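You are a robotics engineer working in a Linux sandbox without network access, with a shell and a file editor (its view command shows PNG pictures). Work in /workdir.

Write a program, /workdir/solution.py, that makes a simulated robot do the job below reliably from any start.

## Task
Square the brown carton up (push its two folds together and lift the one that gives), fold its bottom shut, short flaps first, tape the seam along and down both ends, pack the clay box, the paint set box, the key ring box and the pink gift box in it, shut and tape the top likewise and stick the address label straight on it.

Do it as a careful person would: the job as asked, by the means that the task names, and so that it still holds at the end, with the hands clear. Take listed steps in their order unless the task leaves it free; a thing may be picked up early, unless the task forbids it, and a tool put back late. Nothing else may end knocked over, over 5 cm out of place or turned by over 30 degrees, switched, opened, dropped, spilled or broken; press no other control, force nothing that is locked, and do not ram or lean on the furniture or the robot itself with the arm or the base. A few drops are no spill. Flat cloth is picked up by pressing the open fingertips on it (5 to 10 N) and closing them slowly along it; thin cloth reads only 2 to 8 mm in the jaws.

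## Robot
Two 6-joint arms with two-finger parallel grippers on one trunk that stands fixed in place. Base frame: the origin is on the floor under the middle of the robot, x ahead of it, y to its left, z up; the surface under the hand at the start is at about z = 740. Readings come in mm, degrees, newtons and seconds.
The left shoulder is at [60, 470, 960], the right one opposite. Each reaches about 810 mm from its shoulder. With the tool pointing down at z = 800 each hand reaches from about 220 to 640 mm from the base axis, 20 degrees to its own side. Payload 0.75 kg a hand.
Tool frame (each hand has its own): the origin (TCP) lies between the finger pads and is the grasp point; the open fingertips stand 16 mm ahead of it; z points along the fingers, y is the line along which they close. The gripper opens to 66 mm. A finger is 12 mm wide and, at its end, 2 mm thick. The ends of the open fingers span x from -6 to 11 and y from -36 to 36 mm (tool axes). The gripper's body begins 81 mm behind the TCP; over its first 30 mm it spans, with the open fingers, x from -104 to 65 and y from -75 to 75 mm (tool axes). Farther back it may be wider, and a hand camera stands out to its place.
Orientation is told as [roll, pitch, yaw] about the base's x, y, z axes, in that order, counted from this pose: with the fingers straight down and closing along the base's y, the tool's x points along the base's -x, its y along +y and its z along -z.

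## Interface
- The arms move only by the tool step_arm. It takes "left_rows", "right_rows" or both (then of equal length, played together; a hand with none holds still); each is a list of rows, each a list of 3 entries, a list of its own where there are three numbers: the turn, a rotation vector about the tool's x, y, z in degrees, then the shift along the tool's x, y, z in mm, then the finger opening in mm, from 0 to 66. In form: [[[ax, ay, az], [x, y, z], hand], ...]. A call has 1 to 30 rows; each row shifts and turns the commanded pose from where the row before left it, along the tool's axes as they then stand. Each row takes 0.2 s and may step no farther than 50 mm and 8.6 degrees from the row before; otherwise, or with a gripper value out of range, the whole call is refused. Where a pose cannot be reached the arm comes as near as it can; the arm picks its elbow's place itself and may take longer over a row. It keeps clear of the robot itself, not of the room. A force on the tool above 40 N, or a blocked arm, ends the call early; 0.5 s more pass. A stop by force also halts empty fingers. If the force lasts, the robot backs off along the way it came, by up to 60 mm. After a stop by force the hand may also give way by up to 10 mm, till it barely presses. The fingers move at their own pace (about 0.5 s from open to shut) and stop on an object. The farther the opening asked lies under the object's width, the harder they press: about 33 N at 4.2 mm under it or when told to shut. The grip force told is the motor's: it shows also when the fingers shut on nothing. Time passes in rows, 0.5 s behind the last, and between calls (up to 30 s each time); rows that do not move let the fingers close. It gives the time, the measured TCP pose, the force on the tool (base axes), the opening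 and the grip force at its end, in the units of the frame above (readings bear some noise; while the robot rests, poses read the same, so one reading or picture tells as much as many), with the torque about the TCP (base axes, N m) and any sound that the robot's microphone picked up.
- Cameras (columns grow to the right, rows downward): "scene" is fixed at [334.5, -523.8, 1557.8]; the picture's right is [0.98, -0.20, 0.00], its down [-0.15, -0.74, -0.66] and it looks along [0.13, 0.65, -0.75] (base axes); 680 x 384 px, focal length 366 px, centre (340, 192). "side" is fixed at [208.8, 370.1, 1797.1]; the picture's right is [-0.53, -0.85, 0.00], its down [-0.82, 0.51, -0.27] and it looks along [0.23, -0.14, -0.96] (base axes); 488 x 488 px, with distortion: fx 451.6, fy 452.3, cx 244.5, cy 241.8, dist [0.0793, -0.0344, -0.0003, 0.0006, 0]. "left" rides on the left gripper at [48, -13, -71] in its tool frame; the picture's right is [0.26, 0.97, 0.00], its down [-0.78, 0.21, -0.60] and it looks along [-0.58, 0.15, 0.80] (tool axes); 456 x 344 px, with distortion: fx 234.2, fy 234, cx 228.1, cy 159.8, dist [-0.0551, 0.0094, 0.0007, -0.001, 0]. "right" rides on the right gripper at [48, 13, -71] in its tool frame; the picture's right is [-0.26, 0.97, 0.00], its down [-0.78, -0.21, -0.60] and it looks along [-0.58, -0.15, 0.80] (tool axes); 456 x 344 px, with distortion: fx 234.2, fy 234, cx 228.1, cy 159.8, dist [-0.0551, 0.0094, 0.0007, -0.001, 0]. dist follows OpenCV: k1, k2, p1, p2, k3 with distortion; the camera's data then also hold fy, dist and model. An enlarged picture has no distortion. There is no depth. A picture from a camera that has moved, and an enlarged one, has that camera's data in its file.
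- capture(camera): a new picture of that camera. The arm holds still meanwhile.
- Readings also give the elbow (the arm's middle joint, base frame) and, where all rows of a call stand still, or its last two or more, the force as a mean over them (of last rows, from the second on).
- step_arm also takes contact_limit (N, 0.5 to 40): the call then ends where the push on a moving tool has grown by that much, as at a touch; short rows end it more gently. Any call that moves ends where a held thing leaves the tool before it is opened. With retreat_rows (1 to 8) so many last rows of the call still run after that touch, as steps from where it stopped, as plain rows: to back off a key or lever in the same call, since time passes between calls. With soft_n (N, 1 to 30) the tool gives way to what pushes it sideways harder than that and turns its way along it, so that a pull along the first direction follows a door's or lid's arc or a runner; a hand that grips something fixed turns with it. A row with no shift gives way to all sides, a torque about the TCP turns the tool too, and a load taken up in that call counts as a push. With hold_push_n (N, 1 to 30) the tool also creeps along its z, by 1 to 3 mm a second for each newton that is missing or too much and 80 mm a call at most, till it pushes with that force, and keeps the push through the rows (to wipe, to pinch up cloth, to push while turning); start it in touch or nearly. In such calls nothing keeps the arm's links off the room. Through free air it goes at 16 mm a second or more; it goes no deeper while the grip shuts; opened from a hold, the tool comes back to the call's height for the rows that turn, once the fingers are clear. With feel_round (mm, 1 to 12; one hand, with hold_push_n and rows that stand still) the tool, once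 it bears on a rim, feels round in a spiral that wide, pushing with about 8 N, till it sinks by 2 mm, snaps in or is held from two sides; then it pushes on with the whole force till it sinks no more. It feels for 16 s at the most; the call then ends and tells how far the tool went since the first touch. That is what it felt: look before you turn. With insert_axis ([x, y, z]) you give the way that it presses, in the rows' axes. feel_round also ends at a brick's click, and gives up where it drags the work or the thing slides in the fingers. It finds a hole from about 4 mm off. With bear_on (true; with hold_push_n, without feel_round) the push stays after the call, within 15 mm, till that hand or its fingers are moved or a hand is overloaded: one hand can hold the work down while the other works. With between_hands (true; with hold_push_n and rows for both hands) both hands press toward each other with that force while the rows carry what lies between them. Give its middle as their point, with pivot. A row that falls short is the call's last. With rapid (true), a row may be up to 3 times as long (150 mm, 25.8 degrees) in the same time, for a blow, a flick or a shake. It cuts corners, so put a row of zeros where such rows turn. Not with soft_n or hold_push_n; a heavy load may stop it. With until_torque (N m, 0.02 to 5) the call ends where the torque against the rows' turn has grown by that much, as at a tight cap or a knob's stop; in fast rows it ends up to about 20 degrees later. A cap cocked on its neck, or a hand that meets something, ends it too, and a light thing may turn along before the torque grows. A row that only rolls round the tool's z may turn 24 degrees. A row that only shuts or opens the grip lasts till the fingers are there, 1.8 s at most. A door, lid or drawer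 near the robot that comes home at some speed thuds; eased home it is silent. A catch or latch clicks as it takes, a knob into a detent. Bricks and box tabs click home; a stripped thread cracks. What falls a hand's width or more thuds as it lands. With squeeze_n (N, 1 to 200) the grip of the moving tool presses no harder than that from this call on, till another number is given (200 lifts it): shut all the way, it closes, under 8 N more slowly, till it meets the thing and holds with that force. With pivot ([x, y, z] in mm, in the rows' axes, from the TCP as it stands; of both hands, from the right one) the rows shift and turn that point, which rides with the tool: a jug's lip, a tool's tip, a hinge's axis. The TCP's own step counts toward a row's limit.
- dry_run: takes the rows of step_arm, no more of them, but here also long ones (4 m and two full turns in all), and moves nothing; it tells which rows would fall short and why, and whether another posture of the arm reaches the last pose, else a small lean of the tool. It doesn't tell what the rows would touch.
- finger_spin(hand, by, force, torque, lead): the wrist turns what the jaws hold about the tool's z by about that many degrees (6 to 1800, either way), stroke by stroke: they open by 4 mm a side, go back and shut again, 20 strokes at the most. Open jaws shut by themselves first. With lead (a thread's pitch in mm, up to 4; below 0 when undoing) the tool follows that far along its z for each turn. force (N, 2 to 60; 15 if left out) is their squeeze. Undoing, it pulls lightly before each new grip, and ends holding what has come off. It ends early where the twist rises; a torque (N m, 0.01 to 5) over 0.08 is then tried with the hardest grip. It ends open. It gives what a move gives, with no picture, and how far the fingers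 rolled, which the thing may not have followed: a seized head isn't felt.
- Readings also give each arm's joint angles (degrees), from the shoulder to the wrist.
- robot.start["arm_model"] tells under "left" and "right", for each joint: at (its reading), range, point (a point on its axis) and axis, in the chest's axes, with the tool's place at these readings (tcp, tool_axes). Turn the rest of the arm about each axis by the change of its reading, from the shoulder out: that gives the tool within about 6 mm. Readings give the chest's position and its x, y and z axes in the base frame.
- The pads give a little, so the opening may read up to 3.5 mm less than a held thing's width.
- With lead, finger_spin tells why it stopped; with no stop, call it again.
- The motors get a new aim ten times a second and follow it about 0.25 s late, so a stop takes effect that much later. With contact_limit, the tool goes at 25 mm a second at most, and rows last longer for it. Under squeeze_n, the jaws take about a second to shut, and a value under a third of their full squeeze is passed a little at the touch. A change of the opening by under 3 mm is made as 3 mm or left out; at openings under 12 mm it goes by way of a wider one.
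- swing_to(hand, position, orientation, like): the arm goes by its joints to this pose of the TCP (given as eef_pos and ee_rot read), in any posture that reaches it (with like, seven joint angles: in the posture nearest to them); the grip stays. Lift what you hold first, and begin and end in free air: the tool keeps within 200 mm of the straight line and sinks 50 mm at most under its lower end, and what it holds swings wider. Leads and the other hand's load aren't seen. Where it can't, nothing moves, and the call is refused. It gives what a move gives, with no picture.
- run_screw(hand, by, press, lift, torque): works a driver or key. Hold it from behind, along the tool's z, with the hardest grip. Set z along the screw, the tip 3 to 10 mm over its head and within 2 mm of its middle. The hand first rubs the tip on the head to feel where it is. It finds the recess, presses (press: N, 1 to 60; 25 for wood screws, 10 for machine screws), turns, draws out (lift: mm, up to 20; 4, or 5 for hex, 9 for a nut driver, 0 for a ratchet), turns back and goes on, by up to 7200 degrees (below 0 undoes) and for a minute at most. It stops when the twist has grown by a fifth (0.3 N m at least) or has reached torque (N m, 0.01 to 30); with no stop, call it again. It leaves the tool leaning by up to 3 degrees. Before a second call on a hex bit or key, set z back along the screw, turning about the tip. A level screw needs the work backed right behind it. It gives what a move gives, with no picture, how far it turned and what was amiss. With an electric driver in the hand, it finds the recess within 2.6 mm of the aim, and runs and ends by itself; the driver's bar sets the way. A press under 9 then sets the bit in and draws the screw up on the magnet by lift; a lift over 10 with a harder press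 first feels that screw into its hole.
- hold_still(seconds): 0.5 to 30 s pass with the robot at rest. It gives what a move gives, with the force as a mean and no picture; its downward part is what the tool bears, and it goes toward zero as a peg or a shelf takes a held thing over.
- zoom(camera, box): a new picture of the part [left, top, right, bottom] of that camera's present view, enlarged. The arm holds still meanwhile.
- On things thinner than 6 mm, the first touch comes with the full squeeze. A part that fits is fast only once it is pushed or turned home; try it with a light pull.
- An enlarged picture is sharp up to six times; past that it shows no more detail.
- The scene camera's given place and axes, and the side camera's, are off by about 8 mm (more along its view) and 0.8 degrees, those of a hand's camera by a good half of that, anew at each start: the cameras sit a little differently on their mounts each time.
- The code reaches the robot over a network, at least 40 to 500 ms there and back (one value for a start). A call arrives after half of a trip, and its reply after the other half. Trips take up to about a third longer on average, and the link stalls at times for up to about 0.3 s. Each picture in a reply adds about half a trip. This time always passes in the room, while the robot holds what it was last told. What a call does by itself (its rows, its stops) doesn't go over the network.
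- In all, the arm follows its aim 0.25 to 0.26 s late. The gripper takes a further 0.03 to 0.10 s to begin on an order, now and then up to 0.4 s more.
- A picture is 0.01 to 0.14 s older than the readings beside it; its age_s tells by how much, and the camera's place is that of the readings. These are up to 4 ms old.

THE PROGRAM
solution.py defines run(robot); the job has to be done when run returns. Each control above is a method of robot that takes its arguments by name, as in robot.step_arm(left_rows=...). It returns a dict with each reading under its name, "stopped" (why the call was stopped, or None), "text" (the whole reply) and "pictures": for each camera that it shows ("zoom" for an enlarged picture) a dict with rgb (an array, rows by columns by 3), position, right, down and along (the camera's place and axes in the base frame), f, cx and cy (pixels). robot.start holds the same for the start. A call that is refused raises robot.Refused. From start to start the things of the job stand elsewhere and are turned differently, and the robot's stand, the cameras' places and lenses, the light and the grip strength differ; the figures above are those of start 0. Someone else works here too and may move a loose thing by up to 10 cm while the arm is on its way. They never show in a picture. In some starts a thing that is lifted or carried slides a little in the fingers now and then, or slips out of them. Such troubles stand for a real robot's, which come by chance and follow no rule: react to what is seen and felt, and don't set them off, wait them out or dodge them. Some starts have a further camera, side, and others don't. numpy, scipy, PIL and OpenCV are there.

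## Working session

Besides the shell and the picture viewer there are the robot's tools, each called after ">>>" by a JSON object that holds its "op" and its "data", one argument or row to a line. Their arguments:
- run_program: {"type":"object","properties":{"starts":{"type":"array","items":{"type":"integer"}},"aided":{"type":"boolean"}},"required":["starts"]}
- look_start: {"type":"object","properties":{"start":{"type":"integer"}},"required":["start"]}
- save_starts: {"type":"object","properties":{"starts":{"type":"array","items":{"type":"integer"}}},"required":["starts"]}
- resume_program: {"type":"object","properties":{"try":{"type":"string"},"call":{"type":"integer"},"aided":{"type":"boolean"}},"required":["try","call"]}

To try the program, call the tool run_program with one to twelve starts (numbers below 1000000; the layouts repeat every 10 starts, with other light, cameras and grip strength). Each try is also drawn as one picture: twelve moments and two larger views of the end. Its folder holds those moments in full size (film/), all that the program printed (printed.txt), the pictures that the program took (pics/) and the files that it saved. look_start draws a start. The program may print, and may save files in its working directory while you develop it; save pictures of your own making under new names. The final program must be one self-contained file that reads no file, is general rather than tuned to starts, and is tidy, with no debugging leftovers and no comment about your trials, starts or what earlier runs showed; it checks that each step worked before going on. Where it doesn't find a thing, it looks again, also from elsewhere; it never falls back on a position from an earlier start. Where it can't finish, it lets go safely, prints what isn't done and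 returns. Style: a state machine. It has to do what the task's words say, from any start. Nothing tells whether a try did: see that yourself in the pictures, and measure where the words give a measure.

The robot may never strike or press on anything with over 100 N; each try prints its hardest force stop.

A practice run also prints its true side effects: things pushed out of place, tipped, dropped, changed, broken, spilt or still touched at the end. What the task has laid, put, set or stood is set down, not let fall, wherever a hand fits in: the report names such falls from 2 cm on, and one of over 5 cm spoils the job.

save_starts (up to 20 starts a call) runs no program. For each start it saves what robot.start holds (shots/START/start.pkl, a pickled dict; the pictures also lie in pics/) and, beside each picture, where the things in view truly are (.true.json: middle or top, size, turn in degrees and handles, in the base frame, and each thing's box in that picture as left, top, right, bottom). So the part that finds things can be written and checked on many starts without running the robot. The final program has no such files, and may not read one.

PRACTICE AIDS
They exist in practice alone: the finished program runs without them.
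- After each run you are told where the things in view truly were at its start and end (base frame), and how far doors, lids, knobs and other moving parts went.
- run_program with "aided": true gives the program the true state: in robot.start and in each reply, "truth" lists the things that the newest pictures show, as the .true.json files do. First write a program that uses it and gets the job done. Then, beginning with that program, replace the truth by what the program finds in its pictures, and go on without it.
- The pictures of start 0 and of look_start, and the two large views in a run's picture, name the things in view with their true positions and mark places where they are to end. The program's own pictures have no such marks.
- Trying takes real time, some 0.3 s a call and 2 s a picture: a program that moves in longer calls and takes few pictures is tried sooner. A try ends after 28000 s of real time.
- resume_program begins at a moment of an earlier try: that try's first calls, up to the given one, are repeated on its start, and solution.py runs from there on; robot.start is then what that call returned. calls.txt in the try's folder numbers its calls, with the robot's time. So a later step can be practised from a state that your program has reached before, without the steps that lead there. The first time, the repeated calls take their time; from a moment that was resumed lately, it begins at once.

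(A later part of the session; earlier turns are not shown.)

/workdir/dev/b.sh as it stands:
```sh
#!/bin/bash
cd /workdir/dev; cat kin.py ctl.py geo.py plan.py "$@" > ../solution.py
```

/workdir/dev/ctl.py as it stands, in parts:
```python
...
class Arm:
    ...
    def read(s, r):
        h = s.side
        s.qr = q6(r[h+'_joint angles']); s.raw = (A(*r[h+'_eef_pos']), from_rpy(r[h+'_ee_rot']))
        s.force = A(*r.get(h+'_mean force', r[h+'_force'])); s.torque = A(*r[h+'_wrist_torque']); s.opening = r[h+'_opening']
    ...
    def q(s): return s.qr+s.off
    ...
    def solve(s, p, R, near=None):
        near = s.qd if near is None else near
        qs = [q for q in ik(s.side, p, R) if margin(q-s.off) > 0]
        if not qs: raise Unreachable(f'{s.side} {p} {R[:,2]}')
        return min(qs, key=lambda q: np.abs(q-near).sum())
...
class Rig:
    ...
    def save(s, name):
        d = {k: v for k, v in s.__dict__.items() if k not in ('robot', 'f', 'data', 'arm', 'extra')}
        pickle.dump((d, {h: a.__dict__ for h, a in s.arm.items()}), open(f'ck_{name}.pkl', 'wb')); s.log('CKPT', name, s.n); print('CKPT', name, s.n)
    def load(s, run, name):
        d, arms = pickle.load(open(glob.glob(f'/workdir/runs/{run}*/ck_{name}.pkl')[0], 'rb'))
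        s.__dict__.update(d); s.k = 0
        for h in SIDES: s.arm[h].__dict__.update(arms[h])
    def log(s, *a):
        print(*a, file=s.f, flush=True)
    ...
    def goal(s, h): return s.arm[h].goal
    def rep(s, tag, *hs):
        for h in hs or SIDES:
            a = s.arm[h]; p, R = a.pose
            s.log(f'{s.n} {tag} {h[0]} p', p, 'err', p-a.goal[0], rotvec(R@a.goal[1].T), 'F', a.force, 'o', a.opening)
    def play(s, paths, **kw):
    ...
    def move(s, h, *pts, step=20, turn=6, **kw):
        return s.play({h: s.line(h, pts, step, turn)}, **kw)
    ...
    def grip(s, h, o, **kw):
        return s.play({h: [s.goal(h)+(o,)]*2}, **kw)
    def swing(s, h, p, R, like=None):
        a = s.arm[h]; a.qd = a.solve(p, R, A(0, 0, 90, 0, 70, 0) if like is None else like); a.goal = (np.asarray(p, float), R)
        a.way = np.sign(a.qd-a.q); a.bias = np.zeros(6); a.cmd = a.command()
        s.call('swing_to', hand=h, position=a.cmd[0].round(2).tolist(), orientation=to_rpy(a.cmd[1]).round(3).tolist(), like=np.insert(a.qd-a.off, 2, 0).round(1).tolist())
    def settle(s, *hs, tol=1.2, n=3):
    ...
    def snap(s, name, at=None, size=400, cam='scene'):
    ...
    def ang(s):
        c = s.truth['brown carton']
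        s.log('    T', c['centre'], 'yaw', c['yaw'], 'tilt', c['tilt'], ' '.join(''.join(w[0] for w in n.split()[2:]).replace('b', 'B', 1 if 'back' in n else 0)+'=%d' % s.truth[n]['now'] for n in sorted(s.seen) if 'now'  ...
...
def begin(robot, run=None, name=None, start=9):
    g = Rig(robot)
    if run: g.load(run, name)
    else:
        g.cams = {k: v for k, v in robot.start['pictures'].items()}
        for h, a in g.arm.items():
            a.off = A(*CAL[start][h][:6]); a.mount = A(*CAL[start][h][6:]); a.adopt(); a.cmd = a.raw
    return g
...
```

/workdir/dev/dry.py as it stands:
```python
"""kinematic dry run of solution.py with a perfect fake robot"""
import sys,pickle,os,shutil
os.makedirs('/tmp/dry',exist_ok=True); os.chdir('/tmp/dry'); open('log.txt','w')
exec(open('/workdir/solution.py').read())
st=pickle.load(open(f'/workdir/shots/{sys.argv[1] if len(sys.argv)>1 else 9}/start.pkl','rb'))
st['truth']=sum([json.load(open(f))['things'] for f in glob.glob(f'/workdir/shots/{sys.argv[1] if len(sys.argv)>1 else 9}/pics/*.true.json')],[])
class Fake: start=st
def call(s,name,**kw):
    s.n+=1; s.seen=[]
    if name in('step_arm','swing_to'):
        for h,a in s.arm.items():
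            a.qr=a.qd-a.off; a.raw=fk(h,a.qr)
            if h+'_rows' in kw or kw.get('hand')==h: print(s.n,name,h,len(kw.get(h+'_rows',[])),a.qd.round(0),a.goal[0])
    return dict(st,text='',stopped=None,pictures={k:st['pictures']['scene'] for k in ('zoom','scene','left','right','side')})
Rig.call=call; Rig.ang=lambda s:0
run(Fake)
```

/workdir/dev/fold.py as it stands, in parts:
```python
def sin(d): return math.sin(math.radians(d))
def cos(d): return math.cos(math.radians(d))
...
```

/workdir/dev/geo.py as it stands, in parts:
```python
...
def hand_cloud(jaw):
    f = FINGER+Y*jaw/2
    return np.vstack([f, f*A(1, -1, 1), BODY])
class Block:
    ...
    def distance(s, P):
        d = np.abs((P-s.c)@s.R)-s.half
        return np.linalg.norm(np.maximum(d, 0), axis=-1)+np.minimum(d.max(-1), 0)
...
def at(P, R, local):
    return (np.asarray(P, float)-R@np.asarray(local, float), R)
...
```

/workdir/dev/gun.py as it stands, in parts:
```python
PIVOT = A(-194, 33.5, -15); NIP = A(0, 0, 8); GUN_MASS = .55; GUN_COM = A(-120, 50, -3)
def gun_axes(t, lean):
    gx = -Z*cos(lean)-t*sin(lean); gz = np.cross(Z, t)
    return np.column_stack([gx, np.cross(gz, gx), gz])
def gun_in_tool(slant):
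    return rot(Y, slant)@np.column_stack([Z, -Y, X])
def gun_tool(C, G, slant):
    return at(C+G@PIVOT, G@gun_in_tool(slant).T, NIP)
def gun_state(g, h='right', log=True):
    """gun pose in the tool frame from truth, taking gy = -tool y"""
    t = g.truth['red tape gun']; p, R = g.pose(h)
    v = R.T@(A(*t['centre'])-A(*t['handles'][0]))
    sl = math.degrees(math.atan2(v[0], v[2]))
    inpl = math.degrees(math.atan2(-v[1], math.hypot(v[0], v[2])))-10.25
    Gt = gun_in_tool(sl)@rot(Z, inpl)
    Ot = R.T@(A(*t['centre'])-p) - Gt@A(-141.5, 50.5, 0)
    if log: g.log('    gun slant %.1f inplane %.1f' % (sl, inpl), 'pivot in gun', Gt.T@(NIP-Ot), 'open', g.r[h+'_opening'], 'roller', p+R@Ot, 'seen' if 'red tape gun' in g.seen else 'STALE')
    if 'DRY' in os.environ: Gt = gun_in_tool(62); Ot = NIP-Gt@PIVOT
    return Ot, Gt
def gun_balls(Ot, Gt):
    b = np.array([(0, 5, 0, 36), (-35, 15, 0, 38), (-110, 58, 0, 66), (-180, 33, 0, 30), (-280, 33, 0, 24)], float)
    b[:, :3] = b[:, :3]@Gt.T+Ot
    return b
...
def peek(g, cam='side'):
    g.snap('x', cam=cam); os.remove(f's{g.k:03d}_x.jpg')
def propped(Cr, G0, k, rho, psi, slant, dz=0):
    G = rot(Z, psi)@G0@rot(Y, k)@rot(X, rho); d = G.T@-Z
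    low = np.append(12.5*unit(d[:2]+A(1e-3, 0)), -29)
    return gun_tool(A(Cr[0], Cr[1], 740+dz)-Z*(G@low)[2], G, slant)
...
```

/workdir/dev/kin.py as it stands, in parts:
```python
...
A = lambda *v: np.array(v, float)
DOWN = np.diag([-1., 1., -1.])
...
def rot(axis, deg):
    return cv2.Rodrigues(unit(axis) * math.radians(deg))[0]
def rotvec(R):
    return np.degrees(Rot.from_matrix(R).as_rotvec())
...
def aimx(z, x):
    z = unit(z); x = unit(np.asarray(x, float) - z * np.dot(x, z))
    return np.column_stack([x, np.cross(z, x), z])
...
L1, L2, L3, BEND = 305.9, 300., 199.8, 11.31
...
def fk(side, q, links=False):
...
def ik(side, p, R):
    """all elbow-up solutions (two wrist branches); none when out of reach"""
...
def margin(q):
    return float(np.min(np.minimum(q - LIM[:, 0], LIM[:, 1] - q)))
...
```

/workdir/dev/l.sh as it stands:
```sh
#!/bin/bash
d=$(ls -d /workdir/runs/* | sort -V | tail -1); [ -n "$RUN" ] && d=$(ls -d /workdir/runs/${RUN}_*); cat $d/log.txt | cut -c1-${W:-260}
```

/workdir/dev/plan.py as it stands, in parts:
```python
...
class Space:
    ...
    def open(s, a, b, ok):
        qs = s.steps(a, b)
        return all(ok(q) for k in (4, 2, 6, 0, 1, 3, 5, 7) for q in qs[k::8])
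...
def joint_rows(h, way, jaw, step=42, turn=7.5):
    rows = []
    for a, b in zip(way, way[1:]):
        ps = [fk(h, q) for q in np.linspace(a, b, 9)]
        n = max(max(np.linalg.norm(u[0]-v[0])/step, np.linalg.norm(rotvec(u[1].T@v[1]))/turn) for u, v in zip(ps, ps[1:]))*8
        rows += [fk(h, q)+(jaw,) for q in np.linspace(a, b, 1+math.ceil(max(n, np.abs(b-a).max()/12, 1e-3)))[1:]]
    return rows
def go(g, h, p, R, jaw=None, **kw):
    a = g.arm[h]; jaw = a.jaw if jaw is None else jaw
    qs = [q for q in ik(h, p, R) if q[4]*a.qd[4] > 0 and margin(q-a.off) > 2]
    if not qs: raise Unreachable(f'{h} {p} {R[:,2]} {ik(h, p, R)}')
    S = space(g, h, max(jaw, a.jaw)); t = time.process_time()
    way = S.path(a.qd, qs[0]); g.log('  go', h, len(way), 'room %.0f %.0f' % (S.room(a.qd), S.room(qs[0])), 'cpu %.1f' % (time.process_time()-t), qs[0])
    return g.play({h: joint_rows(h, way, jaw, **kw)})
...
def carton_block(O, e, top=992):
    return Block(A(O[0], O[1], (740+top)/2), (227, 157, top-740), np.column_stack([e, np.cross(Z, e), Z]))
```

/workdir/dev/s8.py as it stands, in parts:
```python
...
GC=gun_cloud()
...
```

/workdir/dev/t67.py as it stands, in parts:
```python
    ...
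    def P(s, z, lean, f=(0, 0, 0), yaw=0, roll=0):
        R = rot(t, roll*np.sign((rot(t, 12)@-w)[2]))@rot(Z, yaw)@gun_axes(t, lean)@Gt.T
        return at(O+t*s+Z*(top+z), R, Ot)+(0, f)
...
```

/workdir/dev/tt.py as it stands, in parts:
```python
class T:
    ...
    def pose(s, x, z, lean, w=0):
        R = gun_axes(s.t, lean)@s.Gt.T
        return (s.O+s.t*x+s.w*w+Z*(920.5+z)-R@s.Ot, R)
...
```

```bash
cd /workdir/dev; cat > s9.py <<'E'
exec(open('s8.py').read().split("if __name__")[0])
for dx,yaw in ((0,-9),(0,5),(50,5),(-50,5)):
  G0=rot(Z,yaw); Cr=A(463+dx,-405,769)-G0@A(-141.5,50.5,0); fd=Block((480+dx,-250,778),(150,118,76))
  for k,rho,psi in [(0,0,0),(12,0,-8),(25,0,-25),(40,10,-42),(55,28,-50),(66,52,-45),(70,70,-35)]:
    p,R=propped(Cr,G0,k,rho,psi-(yaw+9)*min(1,k/25),86); q=ik('right',p,R)[0]; G=R@gun_in_tool(86); P=np.vstack([hand_cloud(22)@R.T+p,(GC-PIVOT)@G.T+p+R@NIP])
    print(dx,k,rho,psi,p,q.round(0),'gz.Z %.2f'%G[2,2],'table %.0f'%(P[:,2].min()-740),'feeder %.0f'%fd.distance(P).min(), 'wrist',p-R[:,2]*L3)
E
python3 s9.py
```

```text
0 0 0 0 [ 407.9 -413.5  762. ] [  10.   23.  123.   -3.   30. -159.] gz.Z 1.00 table 0 feeder 32 wrist [ 394.2 -411.3  961.3]
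0 12 0 -8 [ 421.3 -388.9  804.5] [  11.   24.  109.    5.   54. -155.] gz.Z 0.98 table 0 feeder 25 wrist [ 447.9 -397.  1002.4]
0 25 0 -25 [ 464.9 -349.   847.4] [  10.   32.   87.   15.   76. -142.] gz.Z 0.91 table 0 feeder 4 wrist [ 524.3 -389.  1034. ]
0 40 10 -42 [ 527.2 -339.1  894.3] [   2.   38.   72.   35.   85. -131.] gz.Z 0.75 table 0 feeder 53 wrist [ 573.  -450.6 1053.6]
0 55 28 -50 [ 569.6 -371.1  930.3] [  -8.   37.   76.   57.   80. -131.] gz.Z 0.51 table 0 feeder 92 wrist [ 559.5 -536.  1042.7]
0 66 52 -45 [ 581.4 -413.9  946.1] [ -15.   35.   88.   77.   76. -140.] gz.Z 0.25 table 0 feeder 117 wrist [ 516.9 -592.4 1008.7]
0 70 70 -35 [ 579.2 -436.8  948.6] [ -18.   35.   94.   87.   77. -147.] gz.Z 0.12 table 0 feeder 129 wrist [ 491.7 -612.7  985. ]
0 0 0 0 [ 411.6 -426.6  762. ] [   7.   23.  123.   -0.   30. -178.] gz.Z 1.00 table 0 feeder 31 wrist [ 397.7 -427.8  961.3]
0 12 0 -8 [ 425.  -377.6  804.5] [  13.   25.  108.    4.   55. -160.] gz.Z 0.98 table 0 feeder 3 wrist [ 452.4 -382.3 1002.4]
0 25 0 -25 [ 478.5 -314.9  847.4] [  14.   36.   81.   16.   78. -138.] gz.Z 0.91 table 0 feeder -4 wrist [ 537.8 -355.  1034. ]
0 40 10 -42 [ 540.7 -305.1  894.3] [   6.   41.   66.   35.   85. -126.] gz.Z 0.75 table 0 feeder 38 wrist [ 586.5 -416.6 1053.6]
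0 55 28 -50 [ 583.1 -337.1  930.3] [  -4.   39.   73.   58.   78. -127.] gz.Z 0.51 table 0 feeder 66 wrist [ 573.  -502.  1042.7]
0 66 52 -45 [ 594.9 -379.9  946.1] [ -11.   36.   86.   79.   73. -139.] gz.Z 0.25 table 0 feeder 92 wrist [ 530.4 -558.3 1008.7]
0 70 70 -35 [ 592.7 -402.7  948.6] [ -14.   35.   93.   89.   74. -146.] gz.Z 0.12 table 0 feeder 103 wrist [ 505.2 -578.7  985. ]
50 0 0 0 [ 461.6 -426.6  762. ] [   6.   29.  111.   -0.   36. -179.] gz.Z 1.00 table 0 feeder 31 wrist [ 447.7 -427.8  961.3]
50 12 0 -8 [ 475.  -377.6  804.5] [  11.   32.   95.    3.   61. -161.] gz.Z 0.98 table 0 feeder 3 wrist [ 502.4 -382.3 1002.4]
50 25 0 -25 [ 528.5 -314.9  847.4] [  12.   45.   63.   15.   87. -137.] gz.Z 0.91 table 0 feeder -4 wrist [ 587.8 -355.  1034. ]
50 40 10 -42 [ 590.7 -305.1  894.3] [   5.   55.   40.   35.   96. -120.] gz.Z 0.75 table 0 feeder 38 wrist [ 636.5 -416.6 1053.6]
50 55 28 -50 [ 633.1 -337.1  930.3] [  -3.   51.   51.   56.   83. -119.] gz.Z 0.51 table 0 feeder 66 wrist [ 623.  -502.  1042.7]
50 66 52 -45 [ 644.9 -379.9  946.1] [ -10.   45.   69.   77.   74. -130.] gz.Z 0.25 table 0 feeder 92 wrist [ 580.4 -558.3 1008.7]
50 70 70 -35 [ 642.7 -402.7  948.6] [ -12.   43.   77.   88.   73. -138.] gz.Z 0.12 table 0 feeder 103 wrist [ 555.2 -578.7  985. ]
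-50 0 0 0 [ 361.6 -426.6  762. ] [   8.   18.  134.   -1.   24. -176.] gz.Z 1.00 table 0 feeder 31 wrist [ 347.7 -427.8  961.3]
-50 12 0 -8 [ 375.  -377.6  804.5] [  14.   19.  119.    4.   49. -159.] gz.Z 0.98 table 0 feeder 3 wrist [ 402.4 -382.3 1002.4]
-50 25 0 -25 [ 428.5 -314.9  847.4] [  15.   28.   96.   17.   72. -138.] gz.Z 0.91 table 0 feeder -4 wrist [ 487.8 -355.  1034. ]
-50 40 10 -42 [ 490.7 -305.1  894.3] [   6.   32.   84.   36.   79. -131.] gz.Z 0.75 table 0 feeder 38 wrist [ 536.5 -416.6 1053.6]
-50 55 28 -50 [ 533.1 -337.1  930.3] [  -4.   30.   89.   59.   74. -134.] gz.Z 0.51 table 0 feeder 66 wrist [ 523.  -502.  1042.7]
-50 66 52 -45 [ 544.9 -379.9  946.1] [ -12.   28.  100.   80.   73. -145.] gz.Z 0.25 table 0 feeder 92 wrist [ 480.4 -558.3 1008.7]
-50 70 70 -35 [ 542.7 -402.7  948.6] [ -15.   28.  106.   90.   75. -153.] gz.Z 0.12 table 0 feeder 103 wrist [ 455.2 -578.7  985. ]
```

```bash
cd /workdir/dev; ls ../shots/9/pics; python3 mos.py 3 640 '../shots/[0-9]/pics/*scene.png' '../shots/1[0-1]/pics/*scene.png'
```

```text
000_left.json
000_left.png
000_left.true.json
000_right.json
000_right.png
000_right.true.json
000_scene.json
000_scene.png
000_scene.true.json
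000_side.json
000_side.png
000_side.true.json
/workdir/runs/081_start9 12 (1444, 1920, 3)
```

View /workdir/pics/m.png

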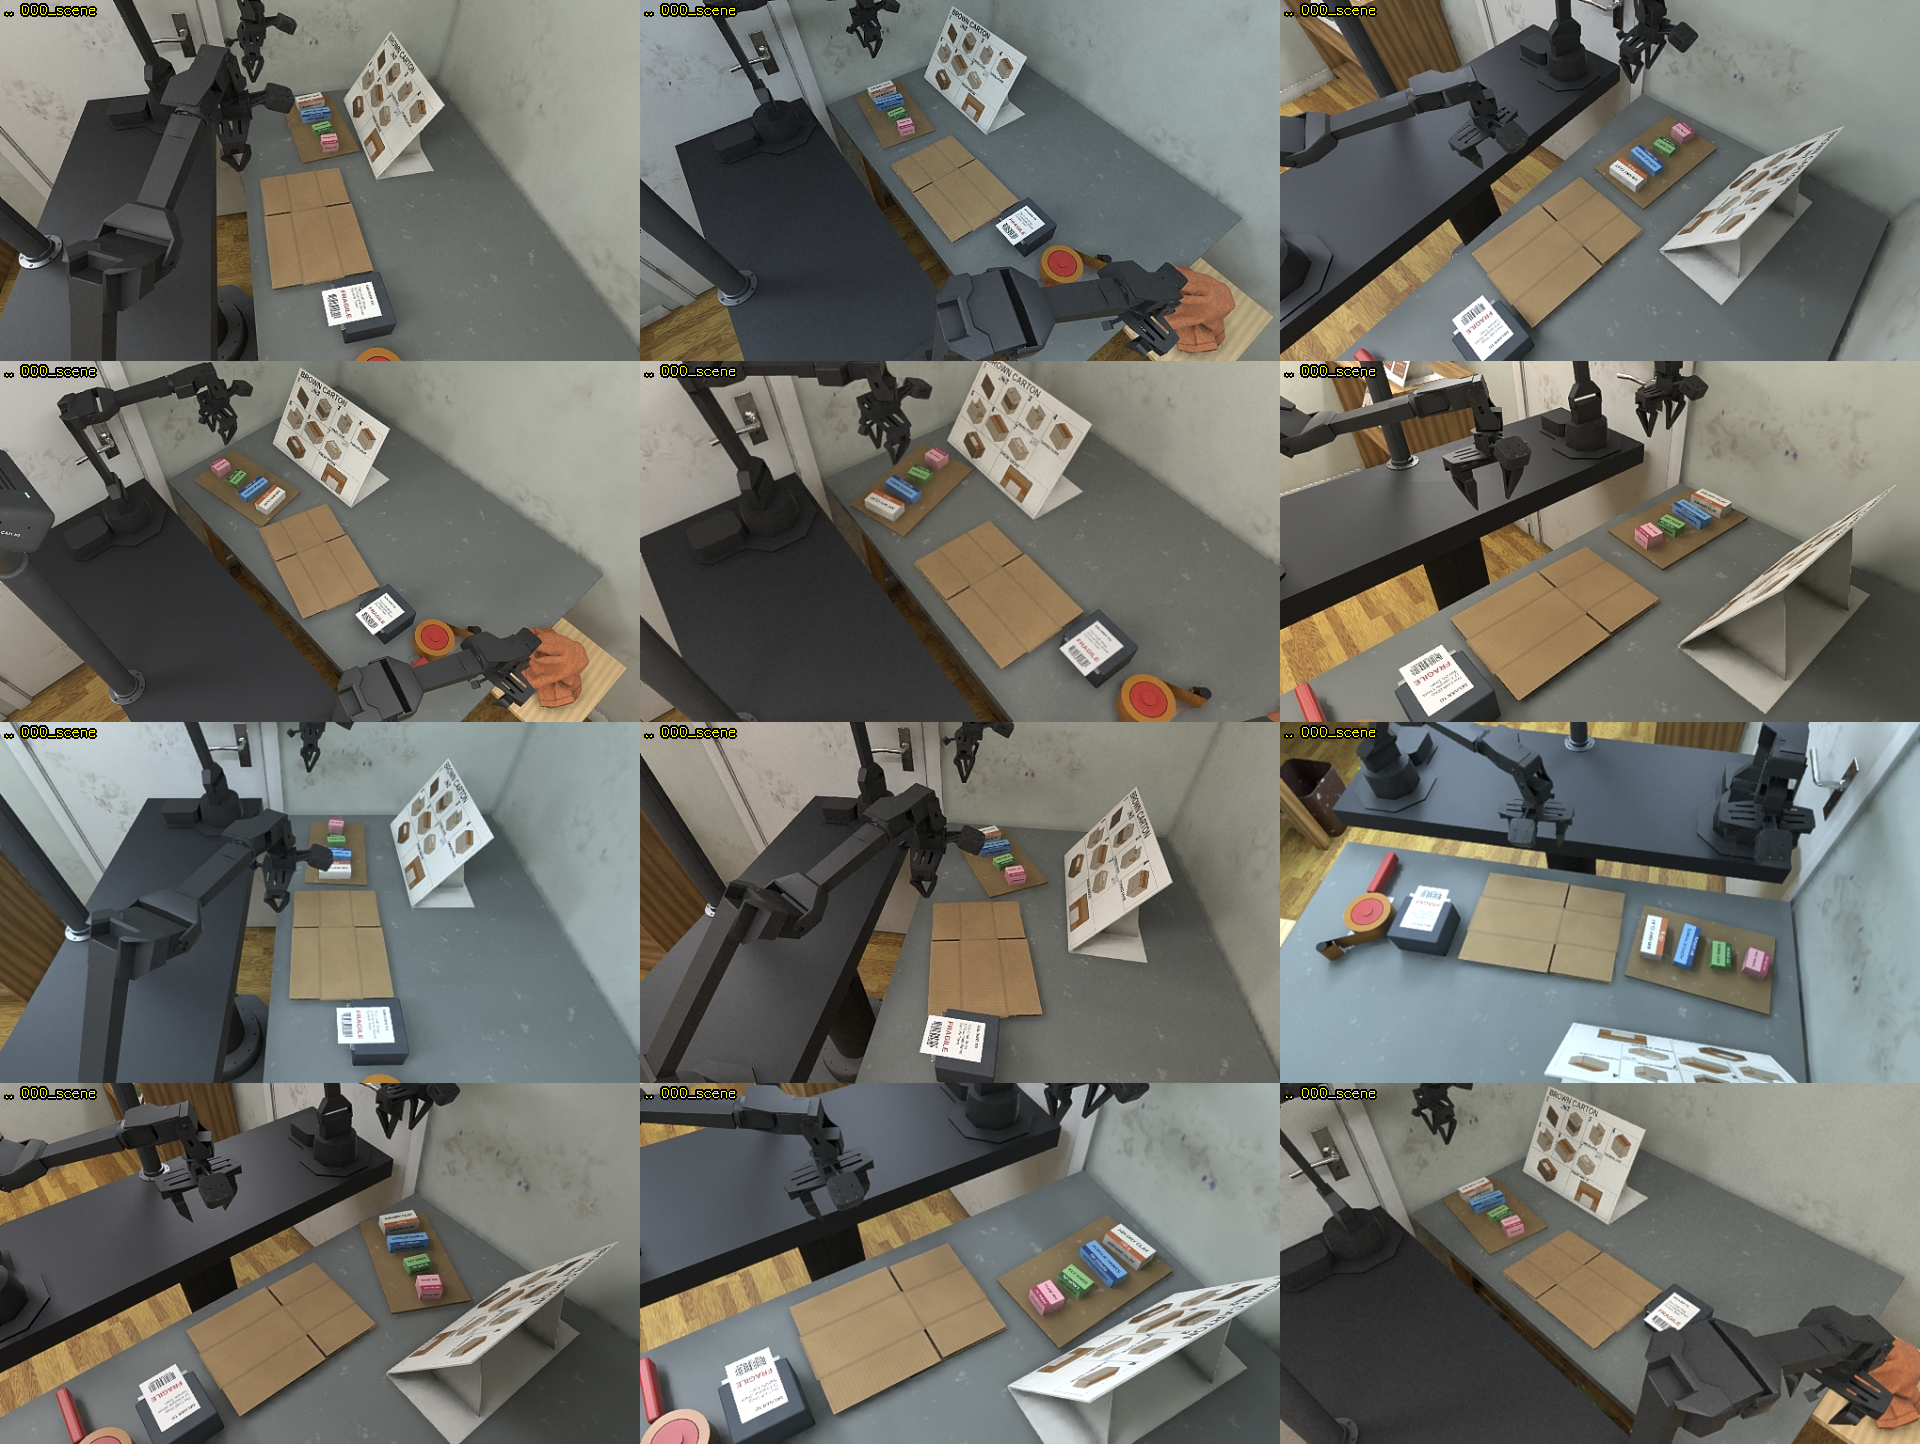

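```bash
cd /workdir/dev; cat > s10.py <<'E'
exec(open('s8.py').read().split("if __name__")[0])
def bp(n,u,v,z=740):
    c=pickle.load(open(f'../shots/{n}/start.pkl','rb'))['pictures']['scene']; s=c['rgb'].shape[1]/640
    d=np.array([c['right'],c['down'],c['along']]).T@A((u*s-c['cx'])/c['f'],(v*s-c['cy'])/c['f'],1); p=np.array(c['position']); return p+d*(z-p[2])/d[2]
print(bp(1,602,217),bp(1,560,258),bp(3,602,213),bp(3,560,255),bp(1,186,103),bp(1,300,262))
rng=np.random.default_rng(0)
def path(x,dx,yaw):
    G0=rot(Z,yaw); Cr=A(463+dx,-405,769)-G0@A(-141.5,50.5,0); out=[]
    K=np.vstack([np.zeros(5),x.reshape(-1,5)]); K[1:,2]-=yaw
    for u in np.linspace(0,len(K)-1,3*(len(K)-1)+1):
        k,rho,psi,ex,ey=[np.interp(u,range(len(K)),K[:,i]) for i in range(5)]
        out.append(propped(Cr+A(ex,ey,0),G0,k,rho,psi,86))
    return out,Cr
def score(x,show=False):
    c=0
    for dx,yaw in ((0,0),(50,0),(-50,0)):
        ps,Cr=path(x,dx,yaw); fd=Block((480+dx,-250,778),(150,118,76))
        for i,(p,R) in enumerate(ps):
            qs=ik('right',p,R)
            if not qs: c+=1e3; continue
            q=qs[0]; G=R@gun_in_tool(86); C=p+R@NIP-G@PIVOT; P=np.vstack([hand_cloud(22)@R.T+p,GC@G.T+C]); f=fd.distance(P).min()
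            if i: c+=max(0,12-margin(q))**2+max(0,q[5]+60)**2*(q[5]>0)+max(0,72-q[2])**2+max(0,28-f)**2+max(0,-500-C[1])**2
            if show and dx==0: print(p,q.round(0),'gz.Z %.2f feeder %.0f'%(G[2,2],f),C)
        c+=(max(0,G[2,2]-.14)*200)**2
    K=np.vstack([np.zeros(5),x.reshape(-1,5)]); return c+(np.diff(K,axis=0)**2@A(1,1,1,.3,.3)).sum()*.01
from scipy.optimize import minimize
x=A(20,0,-22,-20,-30, 40,15,-40,-50,-35, 55,40,-48,-70,-35, 65,68,-48,-80,-35)
b=score(x)
for i in range(1200):
    y=x+rng.normal(size=20)*(rng.random(20)<.3)*3; s=score(y)
    if s<b: x,b=y,s
print(b,x.reshape(-1,5).round(0)); score(x,True)
E
time python3 s10.py
```

```text
[1077.4 -594.9  740. ] [ 847.9 -600.6  740. ] [1053.8 -590.   740. ] [ 835.1 -589.3  740. ] [253.1 647.3 740. ] [ 242.9 -186.2  740. ]
39.220703975442426 [[ 16.  -3. -21. -21. -30.]
 [ 37.  16. -24. -37. -35.]
 [ 53.  41. -32. -51. -33.]
 [ 73.  62. -33. -65. -36.]]
[ 409.9 -422.   762. ] [   8.   23.  123.   -1.   30. -171.] gz.Z 1.00 feeder 34 [ 604.5 -455.5  769. ]
[ 408.5 -409.3  780.9] [  10.   23.  118.   -1.   41. -162.] gz.Z 1.00 feeder 31 [ 597.6 -465.6  770.1]
[ 411.4 -397.8  799.4] [  11.   23.  112.    1.   52. -156.] gz.Z 0.98 feeder 29 [ 590.6 -475.8  770.9]
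[ 418.1 -388.4  817.4] [  11.   25.  106.    4.   62. -152.] gz.Z 0.96 feeder 30 [ 583.7 -485.9  771.4]
[ 422.9 -388.9  843.2] [   6.   24.  102.   13.   70. -157.] gz.Z 0.92 feeder 29 [ 578.3 -487.5  771.6]
[ 430.5 -391.5  867.2] [   2.   25.   97.   20.   78. -160.] gz.Z 0.85 feeder 33 [ 573.  -489.2  771.3]
[ 440.8 -396.3  888.7] [  -3.   27.   92.   27.   86. -160.] gz.Z 0.77 feeder 49 [ 567.6 -490.8  770.3]
[ 453.7 -397.6  905.2] [  -6.   29.   90.   36.   89. -159.] gz.Z 0.67 feeder 65 [ 562.8 -489.9  768.8]
[ 467.4 -401.8  919.1] [ -10.   30.   90.   44.   91. -157.] gz.Z 0.57 feeder 85 [ 557.9 -489.   766.7]
[ 481.5 -408.7  930.4] [ -14.   31.   90.   53.   92. -155.] gz.Z 0.45 feeder 108 [ 553.1 -488.1  764.3]
[ 495.2 -423.   939.9] [ -17.   33.   89.   59.   94. -151.] gz.Z 0.34 feeder 127 [ 548.6 -489.2  761.6]
[ 509.5 -438.5  946.4] [ -20.   35.   88.   65.   95. -147.] gz.Z 0.23 feeder 136 [ 544.1 -490.3  758.9]
[ 523.9 -455.   950. ] [ -22.   37.   88.   72.   95. -143.] gz.Z 0.14 feeder 144 [ 539.5 -491.4  756.5]
real	0m6.832s
user	0m6.963s
sys	0m0.044s
```

```bash
cd /workdir/dev; python3 - <<'E'
import cv2,numpy as np,glob
a=cv2.imread(glob.glob('../runs/080*/s005*')[0]); b=cv2.imread(glob.glob('../runs/080*/s016*')[0])
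f=lambda im,x,y: cv2.resize(im[y:y+120,x:x+200],None,fx=4,fy=4,interpolation=cv2.INTER_CUBIC)
cv2.imwrite('../pics/m.png',np.hstack([f(a,160,255),f(b,215,90)]))
E
```

```text
(no output)
```

View /workdir/pics/m.png

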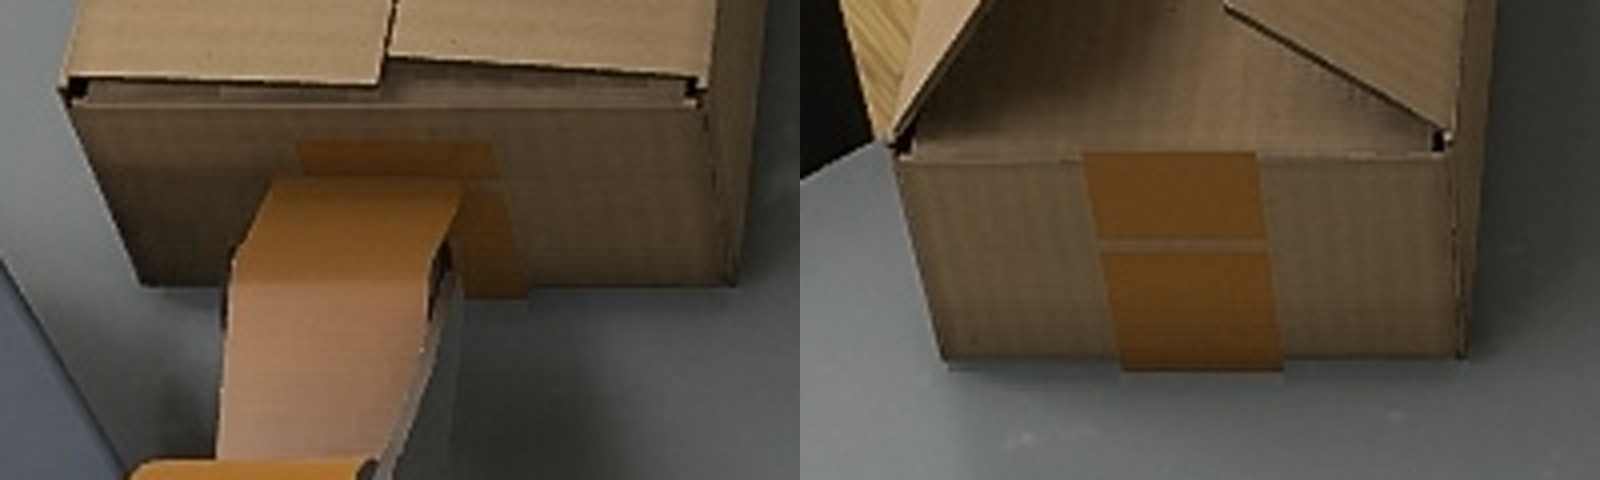

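```bash
cd /workdir/dev; cat >> gun.py <<'E'
PROP2 = np.array([(0, 0, 0, 0, 0), (16, -3, -21, -21, -30), (37, 16, -24, -37, -35), (53, 41, -32, -51, -33), (73, 62, -33, -65, -36)], float)
def prop2(Cr, yaw, dz, slant=86):
    out = []
    for u in np.linspace(0, 4, 21):
        k, rho, psi, ex, ey = [np.interp(u, range(5), PROP2[:, i]) for i in range(5)]
        out.append(propped(Cr+A(ex, ey, 0), rot(Z, yaw), k, rho, psi-yaw*min(1, u), slant, dz*min(1, 3*u)))
    return out
OVER, UNDER = A(28, 0, 84, 30, 15, -30), A(28, 0, 104, -20, -15, 20)
E
sed -i 's/Gt = gun_in_tool(62); Ot/Gt = gun_in_tool(86); Ot/' gun.py
cat > t68.py <<'E'
def run(robot):
    g = begin(robot, '079', 'astride'); a = g.arm['right']
    O, t = A(433, -28, 0), rot(Z, 140)@X; w = np.cross(t, Z); top = 844.6
    yaw = -9; Cr = A(463, -412, 769)-rot(Z, yaw)@A(-141.5, 50.5, 0); pr = prop2(Cr, yaw, -1); g.extra = [carton_block(O, t, top+2)]
    p, R = pr[0]
    g.go('right', p-R[:, 2]*70, R, 50); g.move('right', (p, R), step=10); g.settle('right'); g.grip('right', 0, squeeze_n=20); g.log(g.r['right_grip_force'], g.r['right_opening'])
    g.snap('flat', cam='right'); gun_state(g)
    a.load = (.4, NIP)
    for i in range(4): g.move('right', *pr[1+5*i:6+5*i], step=12); peek(g); gun_state(g)
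    Gt = gun_in_tool(86); Ot = NIP-Gt@PIVOT; a.load = (.66, Ot+Gt@GUN_COM); a.held = gun_balls(Ot, Gt)
    g.move('right', (g.goal('right')[0]+Z*60,), step=12); peek(g); gun_state(g)
    rows = joint_rows('right', [a.qd, A(5, 12, 82, 75, 60, -90), OVER], 0, 30, 5); g.log('tilt', [round((r[1]@Gt)[2, 2], 2) for r in rows[::3]])
    g.play({'right': rows}); peek(g); gun_state(g)
    g.swing('right', *fk('right', UNDER), like=UNDER); peek(g); Ot, Gt = gun_state(g); g.rep('under', 'right'); g.log(a.q); g.snap('hang', cam='right')
    p, R = gun_tool(O-t*160+Z*(top+40), gun_axes(t, -20), 86); rows = joint_rows('right', [a.qd, a.solve(p, R)], 0, 30, 5); g.log('tilt', [round((r[1]@Gt)[2, 2], 2) for r in rows[::3]])
    g.play({'right': rows}); peek(g); gun_state(g); g.snap('gun', O+Z*950, 700)
    g.Cr, g.yaw = Cr, yaw; g.save('ready')
E
./b.sh fold.py gun.py tt.py t68.py; DRY=1 python3 dry.py 9 2>&1 | cut -c1-140 | tail -15; grep tilt /tmp/dry/log.txt | sed 's/np.float64//g'
```

```text
408 step_arm right 30 [   8.    8.  122.   -2.   40. -149.] [ 425.7 -423.1  863.3]
409 step_arm right 2 [   9.   12.  123.   -2.   42. -161.] [ 403.1 -419.7  831.8]
410 step_arm right 7 [   9.   23.  123.   -2.   30. -160.] [ 407.9 -420.5  762. ]
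411 step_arm right 2 [   9.   23.  123.   -2.   30. -160.] [ 407.9 -420.5  762. ]
413 step_arm right 5 [   7.   23.  109.    3.   60. -154.] [ 408.9 -415.2  815.5]
415 step_arm right 10 [  -6.   27.   94.   25.   87. -164.] [ 431.2 -425.2  888.3]
417 step_arm right 10 [ -17.   30.   92.   51.   93. -157.] [ 471.7 -436.7  928.7]
419 step_arm right 10 [ -26.   38.   87.   70.   98. -143.] [ 515.2 -484.3  949.1]
421 step_arm right 5 [ -26.   32.   84.   71.  101. -135.] [ 515.2 -484.3 1009.1]
423 step_arm right 20 [ 28.   0.  84.  30.  15. -30.] [ 537.9 -186.6 1267. ]
425 swing_to right 0 [ 28.   0. 104. -20. -15.  20.] [ 537.4 -196.1 1187.8]
428 step_arm right 9 [ 16.  28.  86. -64. -40.  75.] [ 635.2 -188.5 1056. ]
CKPT ready 430
tilt [(0.17), (0.24), (0.26), (0.22), (0.28), (0.28), (0.13)]
tilt [(-0.09), (-0.1), (-0.06)]
```

```bash
cd /workdir/dev; sed -i 's/A(5, 12, 82, 75, 60, -90)/A(5, 10, 80, 84, 60, -95)/' t68.py; ./b.sh fold.py gun.py tt.py t68.py; DRY=1 python3 dry.py 9 2>&1 | tail -1; grep tilt /tmp/dry/log.txt | sed 's/np.float64//g'
```

```text
CKPT ready 430
tilt [(0.16), (0.19), (0.17), (0.09), (0.08), (0.2), (0.21), (0.11)]
tilt [(-0.09), (-0.1), (-0.06)]
```

>>> {"op": "resume_program", "data": {
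  "try": "runs/079_start9",
  "call": 407,
  "aided": true
}}

```text
start 9: the program ran to its end; ended at 698 s after 23 calls; force stops 0; side effects: carton back top is still touched; carton front top is still touched; ca gun is still touched; key ring box was let fall 5 cm into its place; picture: runs/082_start9/film.png
truly, at the start (base frame, mm): brown carton middle [430.0, 100.0, 742.0], turned -90.0 degrees; clay box middle [344.0, 476.0, 765.0], turned 67.0 degrees; brown carton inside top [385.0, 100.0, 818.0], turned -90.0 degrees; paint set box middle [415.0, 441.0, 763.0], turned 60.0 degrees; key ring box middle [487.0, 406.0, 761.0], turned 70.0 degrees; pink gift box middle [559.0, 371.0, 767.0], turned 57.0 degrees; address label middle [469.0, -250.0, 815.0], turned -90.0 degrees; brown carton back bottom flap middle [341.0, -50.0, 751.0], turned to 0.0 degrees (shut 90.0, open 0.0); brown carton back wall middle [430.0, -50.0, 751.0], turned to 178.0 degrees (shut 90.0, open 0.0); brown carton front bottom flap middle [341.0, 100.0, 742.0], turned to 0.0 degrees (shut 90.0, open 0.0); brown carton left bottom flap middle [345.0, 135.0, 748.0], turned to 0.0 degrees (shut 90.0, open 0.0); order ware board middle [449.0, 419.0, 744.0], turned 64.0 degrees; brown carton left wall middle [430.0, 135.0, 748.0], turned to 2.0 degrees (shut 90.0, open 0.0); door lever middle [89.0, 671.0, 1021.0], turned to -0.0 degrees (shut 0.0, open 40.0); brown carton back top flap middle [519.0, -50.0, 751.0], turned to 0.0 degrees (shut 90.0, open 0.0); brown carton front top flap middle [519.0, 100.0, 742.0], turned to 0.0 degrees (shut 90.0, open 0.0)
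truly, at the end (base frame, mm): brown carton middle [386.0, -89.0, 792.0], turned 140.0 degrees; clay box middle [452.0, -1.0, 763.0], turned -39.0 degrees; brown carton inside top [435.0, -30.0, 748.0], turned 140.0 degrees; paint set box middle [379.0, 484.0, 763.0], turned 66.0 degrees; key ring box middle [418.0, -50.0, 755.0], turned 141.0 degrees; pink gift box middle [451.0, 1.0, 797.0], turned -40.0 degrees; address label middle [469.0, -250.0, 815.0], turned -90.0 degrees; brown carton right top flap middle [377.0, 21.0, 832.0], turned to 100.0 degrees (shut 90.0, open 0.0); brown carton back top flap middle [455.0, 4.0, 843.0], turned to 90.6 degrees (shut 90.0, open 0.0); brown carton front top flap middle [411.0, -60.0, 843.0], turned to 90.6 degrees (shut 90.0, open 0.0); red tape gun middle [631.0, -189.0, 1003.0], turned 128.0 degrees; brown carton right wall middle [347.0, 43.0, 792.0], turned to 87.4 degrees (shut 90.0, open 0.0); brown carton back wall middle [479.0, 33.0, 792.0], turned to 92.6 degrees (shut 90.0, open 0.0); brown carton left top flap middle [489.0, -77.0, 832.0], turned to 100.0 degrees (shut 90.0, open 0.0); brown carton back bottom flap middle [455.0, 4.0, 742.0], turned to 90.0 degrees (shut 90.0, open 0.0); brown carton front bottom flap middle [411.0, -60.0, 742.0], turned to 90.0 degrees (shut 90.0, open 0.0)
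truly, parts that move: brown carton back bottom flap turns from 90 (shut) to 0 (open) degrees: 0 at the start, 0 to 90.1 on the way, 90 at the end; brown carton back wall turns from 90 (shut) to 0 (open) degrees: 178 at the start, 92.6 to 178 on the way, 92.6 at the end; brown carton front bottom flap turns from 90 (shut) to 0 (open) degrees: 0 at the start, 0 to 90.2 on the way, 90 at the end; brown carton left bottom flap turns from 90 (shut) to 0 (open) degrees: 0 at the start, 0 to 89.9 on the way, 89.8 at the end; brown carton left wall turns from 90 (shut) to 0 (open) degrees: 2 at the start, 2 to 87.4 on the way, 87.4 at the end; door lever turns from 0 (shut) to 40 (open) degrees: -0 at the start, -0 to -0 on the way, -0 at the end; brown carton back top flap turns from 90 (shut) to 0 (open) degrees: 0 at the start, -51.9 to 90.6 on the way, 90.6 at the end; brown carton front top flap turns from 90 (shut) to 0 (open) degrees: 0 at the start, -58.3 to 90.6 on the way, 90.6 at the end
CKPT ready 430
```

```bash
cd /workdir/dev; W=200 ./l.sh | sed 's/np.float64//g'; python3 mos.py 3 480 's0*.jpg'
```

```text
  go right 3 room 47 68 cpu 0.0 [   9.    11.7  122.8   -1.9   41.7 -160.6]
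17.9 21.9
    gun slant 86.4 inplane -0.2 pivot in gun [-194.7   31.2  -15.9] open 21.9 roller [ 595.8 -482.1  769.6] seen
    gun slant 85.3 inplane 0.0 pivot in gun [-194.2   30.8  -16.6] open 21.9 roller [ 575.4 -507.5  768.9] seen
    gun slant 83.0 inplane -0.1 pivot in gun [-194.2   29.5  -17.2] open 21.9 roller [ 555.8 -513.7  762.8] seen
    gun slant 81.2 inplane -0.6 pivot in gun [-193.6   28.9  -15.2] open 21.9 roller [ 540.7 -504.   756.2] seen
    gun slant 80.5 inplane -1.1 pivot in gun [-193.    29.4  -13.4] open 21.9 roller [ 529.1 -500.9  754. ] seen
    gun slant 80.8 inplane -0.6 pivot in gun [-192.5   29.1  -14.4] open 21.9 roller [ 529.1 -502.   812. ] seen
tilt [(0.16), (0.19), (0.17), (0.09), (0.08), (0.2), (0.21), (0.11)]
    gun slant 81.4 inplane -0.9 pivot in gun [-192.5   33.5  -13.7] open 21.9 roller [ 517.9 -152.  1071.6] seen
    gun slant 80.8 inplane -1.2 pivot in gun [-192.1   32.9  -14. ] open 21.9 roller [ 537.8 -148.8  996.4] seen
426 under r p [ 538.5 -196.2 1186.8] err [ 1.1 -0.  -1. ] [ 0.3  0.2 -0.3] F [12.2  7.7 -2.7] o 21.9
[ 28.1   0.2 104.  -18.6 -15.   19. ]
tilt [(-0.18), (-0.19), (-0.15)]
    gun slant 81.3 inplane -0.9 pivot in gun [-192.2   34.8  -13.2] open 21.9 roller [ 564.3 -117.5  888.9] seen
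CKPT ready 430
/workdir/runs/082_start9 3 (362, 1440, 3)
```

View /workdir/pics/m.png

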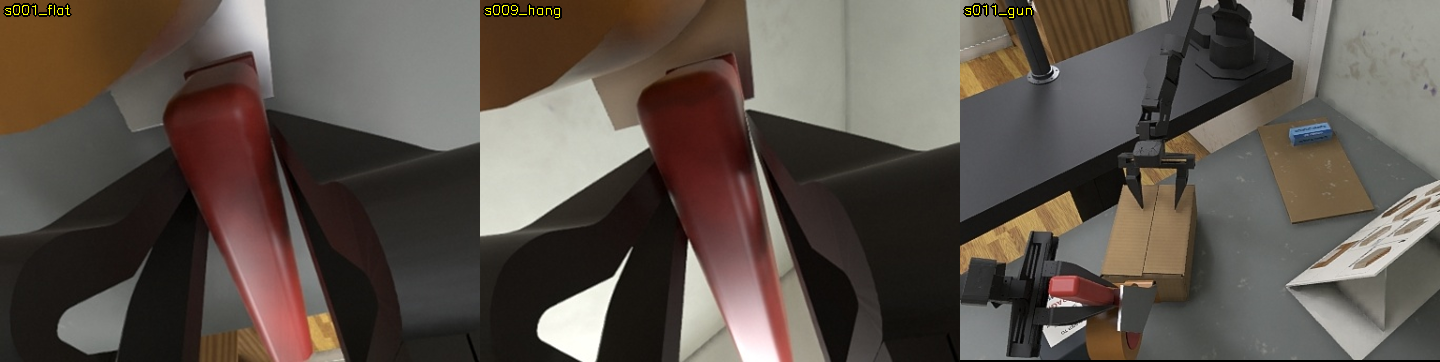

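```bash
cd /workdir/dev
cat > t69.py <<'E'
def run(robot):
    g = begin(robot, '082', 'ready'); a = g.arm['right']
    O, t = A(435, -28, 0), rot(Z, 140)@X; w = np.cross(t, Z); top = 844.6
    Gt = gun_in_tool(81); Ot = NIP-Gt@A(-192.3, 33.5, -14); a.point = Ot; a.held = gun_balls(Ot, Gt)
    def P(s, z, lean, f=(0, 0, 0), yaw=0, roll=0):
        R = rot(t, roll*np.sign((rot(t, 12)@-w)[2]))@rot(Z, yaw)@gun_axes(t, lean)@Gt.T
        return at(O+t*s+Z*(top+z), R, Ot)+(0, f)
    mv = lambda *x, **kw: g.move('right', *x, **dict(dict(step=6, turn=2.5), **kw))
    def where(n):
        hd = g.r['text'].split('heard:')[-1][:12] if 'heard' in g.r['text'] else ''
        g.snap('h', cam='right'); f = g.f; g.f = open(os.devnull, 'w'); o, G = gun_state(g); g.f = f; p, R = g.pose('right'); c = p+R@o-O; gx = (R@G)[:, 0]; d = p+R@Ot-O
        g.log(g.n, g.k, n, 'roller s %.1f w %.1f z %.1f lean %.1f' % (c@t, c@w, c[2]-top, math.degrees(math.atan2(-gx@t, -gx[2]))), 'rigid s %.1f z %.1f' % (d@t, d[2]-top), 'gun', rotvec(Gt.T@G), g.r['right_opening'], round(np.linalg.norm(a.force)), hd)
    def wall(sg, zs, L, roll):
        mv(P(sg*140, zs[0], L, Z*0, 3*sg, roll), step=8); where('off'); mv(P(sg*127, zs[0], L, Z*0, 3*sg, roll), step=2)
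        for f in (4, 7, 9, 11): mv(P(sg*125, zs[0], L, -sg*t*f, 3*sg, roll)); where(f'f {f}')
        for z in zs[1:]: mv(P(sg*125, z, L, -sg*t*11, 3*sg, roll)); where(f'z {z}')
    wall(-1, (-30, -22, -14, -6, 2, 10), -56, 0)
    mv(P(-135, 10, -52), P(-135, 30, -25), P(-112, 30, -5)); g.snap('wall', O-t*110+Z*800, 200); where('over')
    mv(P(-106, 13, 0, -Z*10))
    for s in range(-88, -15, 18): mv(P(s, 13, 0, -Z*10))
    where('half')
    pL, RL = g.goal('left'); g.move('left', (pL, RL, 66, Z*0), (pL+Z*40,), (pL+Z*60+w*170,))
    for s in range(2, 112, 18): mv(P(s, 13, s*.3, -Z*10))
    where('end')
    mv(P(106, 13, 50, -Z*10)); where('end')
    u = rot(Z, 74)@X; R2 = aimx(-Z*cos(42)-u*sin(42), u); p2 = at(O+Z*top-t*5+w*15, R2, (0, 0, 16))[0]
    g.extra = [carton_block(O, t, top+2)]; g.go('left', p2+Z*35+w*40, R2, 0); g.move('left', (p2+Z*8,)); g.move('left', (p2+Z*2, R2, 0, -Z*24), step=5); g.snap('hold', O+Z*830, 400); g.ang()
    g.save('hold')
    mv(P(104, 30, 52), P(136, 30, 62, Z*0, 3, 8))
    wall(1, (6, -2, -10, -18, -26), 74, 18)
    mv(P(140, -4, 66, Z*0, 4, 14)); mv(P(190, 45, 50, Z*0, 6, 5), step=8)
    pL, RL = g.goal('left'); g.move('left', (pL, RL, 0, Z*0), (pL+Z*50,)); g.go('left', A(400, 330, 1000), DOWN)
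    g.snap('done', O+Z*830, 400, 'side'); where('free'); g.save('cut')
E
./b.sh fold.py gun.py tt.py t69.py; sed -i 's/^run(Fake)/Rig.snap=lambda *a,**k:0\nos.remove=lambda f:0\nrun(Fake)/' dry.py; sed -i "s/def gun_state(g, h='right', log=True):/def gun_state(g, h='right', log=True):\n    if 'DRY' in os.environ: return NIP-gun_in_tool(86)@PIVOT, gun_in_tool(86)/" gun.py; ./b.sh fold.py gun.py tt.py t69.py; DRY=1 python3 dry.py 9 2>&1 | cut -c1-140 | uniq -f 5 | awk 'NR%2==0' | tail -32
```

```text
432 step_arm right 7 [  9.  50.  80. -61. -54.  99.] [ 667.5 -227.4  895.1]
437 step_arm right 2 [  9.  49.  81. -62. -53.  99.] [ 666.  -226.1  903.1]
439 step_arm right 2 [  9.  47.  81. -63. -52. 101.] [ 666.  -226.1  919.1]
441 step_arm right 2 [  9.  45.  81. -64. -52. 103.] [ 666.  -226.1  935.1]
443 step_arm right 6 [ 27.  19.  97. -58. -28.  56.] [ 563.2 -127.6 1064.5]
445 step_arm right 4 [ 32.  17. 102. -43. -26.  37.] [ 532.  -101.4 1051.2]
447 step_arm right 3 [ 37.  16. 104. -32. -24.  28.] [ 504.4  -78.3 1051.2]
449 step_arm right 3 [ 42.  15. 106. -20. -23.  17.] [ 476.8  -55.1 1051.2]
451 step_arm right 4 [ 45.  14. 107. -12. -22.  10.] [ 461.5  -42.3 1051.5]
453 step_arm right 7 [ 57.  14. 106.  22. -23. -31.] [ 405.7    4.6 1054. ]
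455 step_arm right 7 [ 68.  18. 102.  47. -29. -62.] [ 350.    51.3 1049.5]
457 step_arm right 6 [ 77.  24.  95.  61. -37. -84.] [ 295.4   97.1 1038.2]
459 step_arm left 13 [ 35.  49.  56.  43.  67. -85.] [477.1  21.2 891.5]
461 step_arm left 5 [ 39.  51.  58.  45.  61. -86.] [451.4  -9.4 858.5]
462 step_arm right 14 [  87.   38.   77.   81.  -42. -130.] [221.4 170.5 994.2]
464 step_arm right 7 [  88.   45.   70.   92.  -40. -151.] [217.3 185.3 932.9]
469 step_arm right 2 [  87.   45.   71.   91.  -40. -149.] [218.8 184.  924.9]
471 step_arm right 2 [  87.   47.   71.   89.  -40. -146.] [218.8 184.  908.9]
473 step_arm right 8 [  87.   43.   73.   87.  -40. -138.] [216.4 183.2 948. ]
475 step_arm left 8 [ 39.  47.  55.  43.  65. -81.] [451.4  -9.4 908.5]
CKPT cut 476
```

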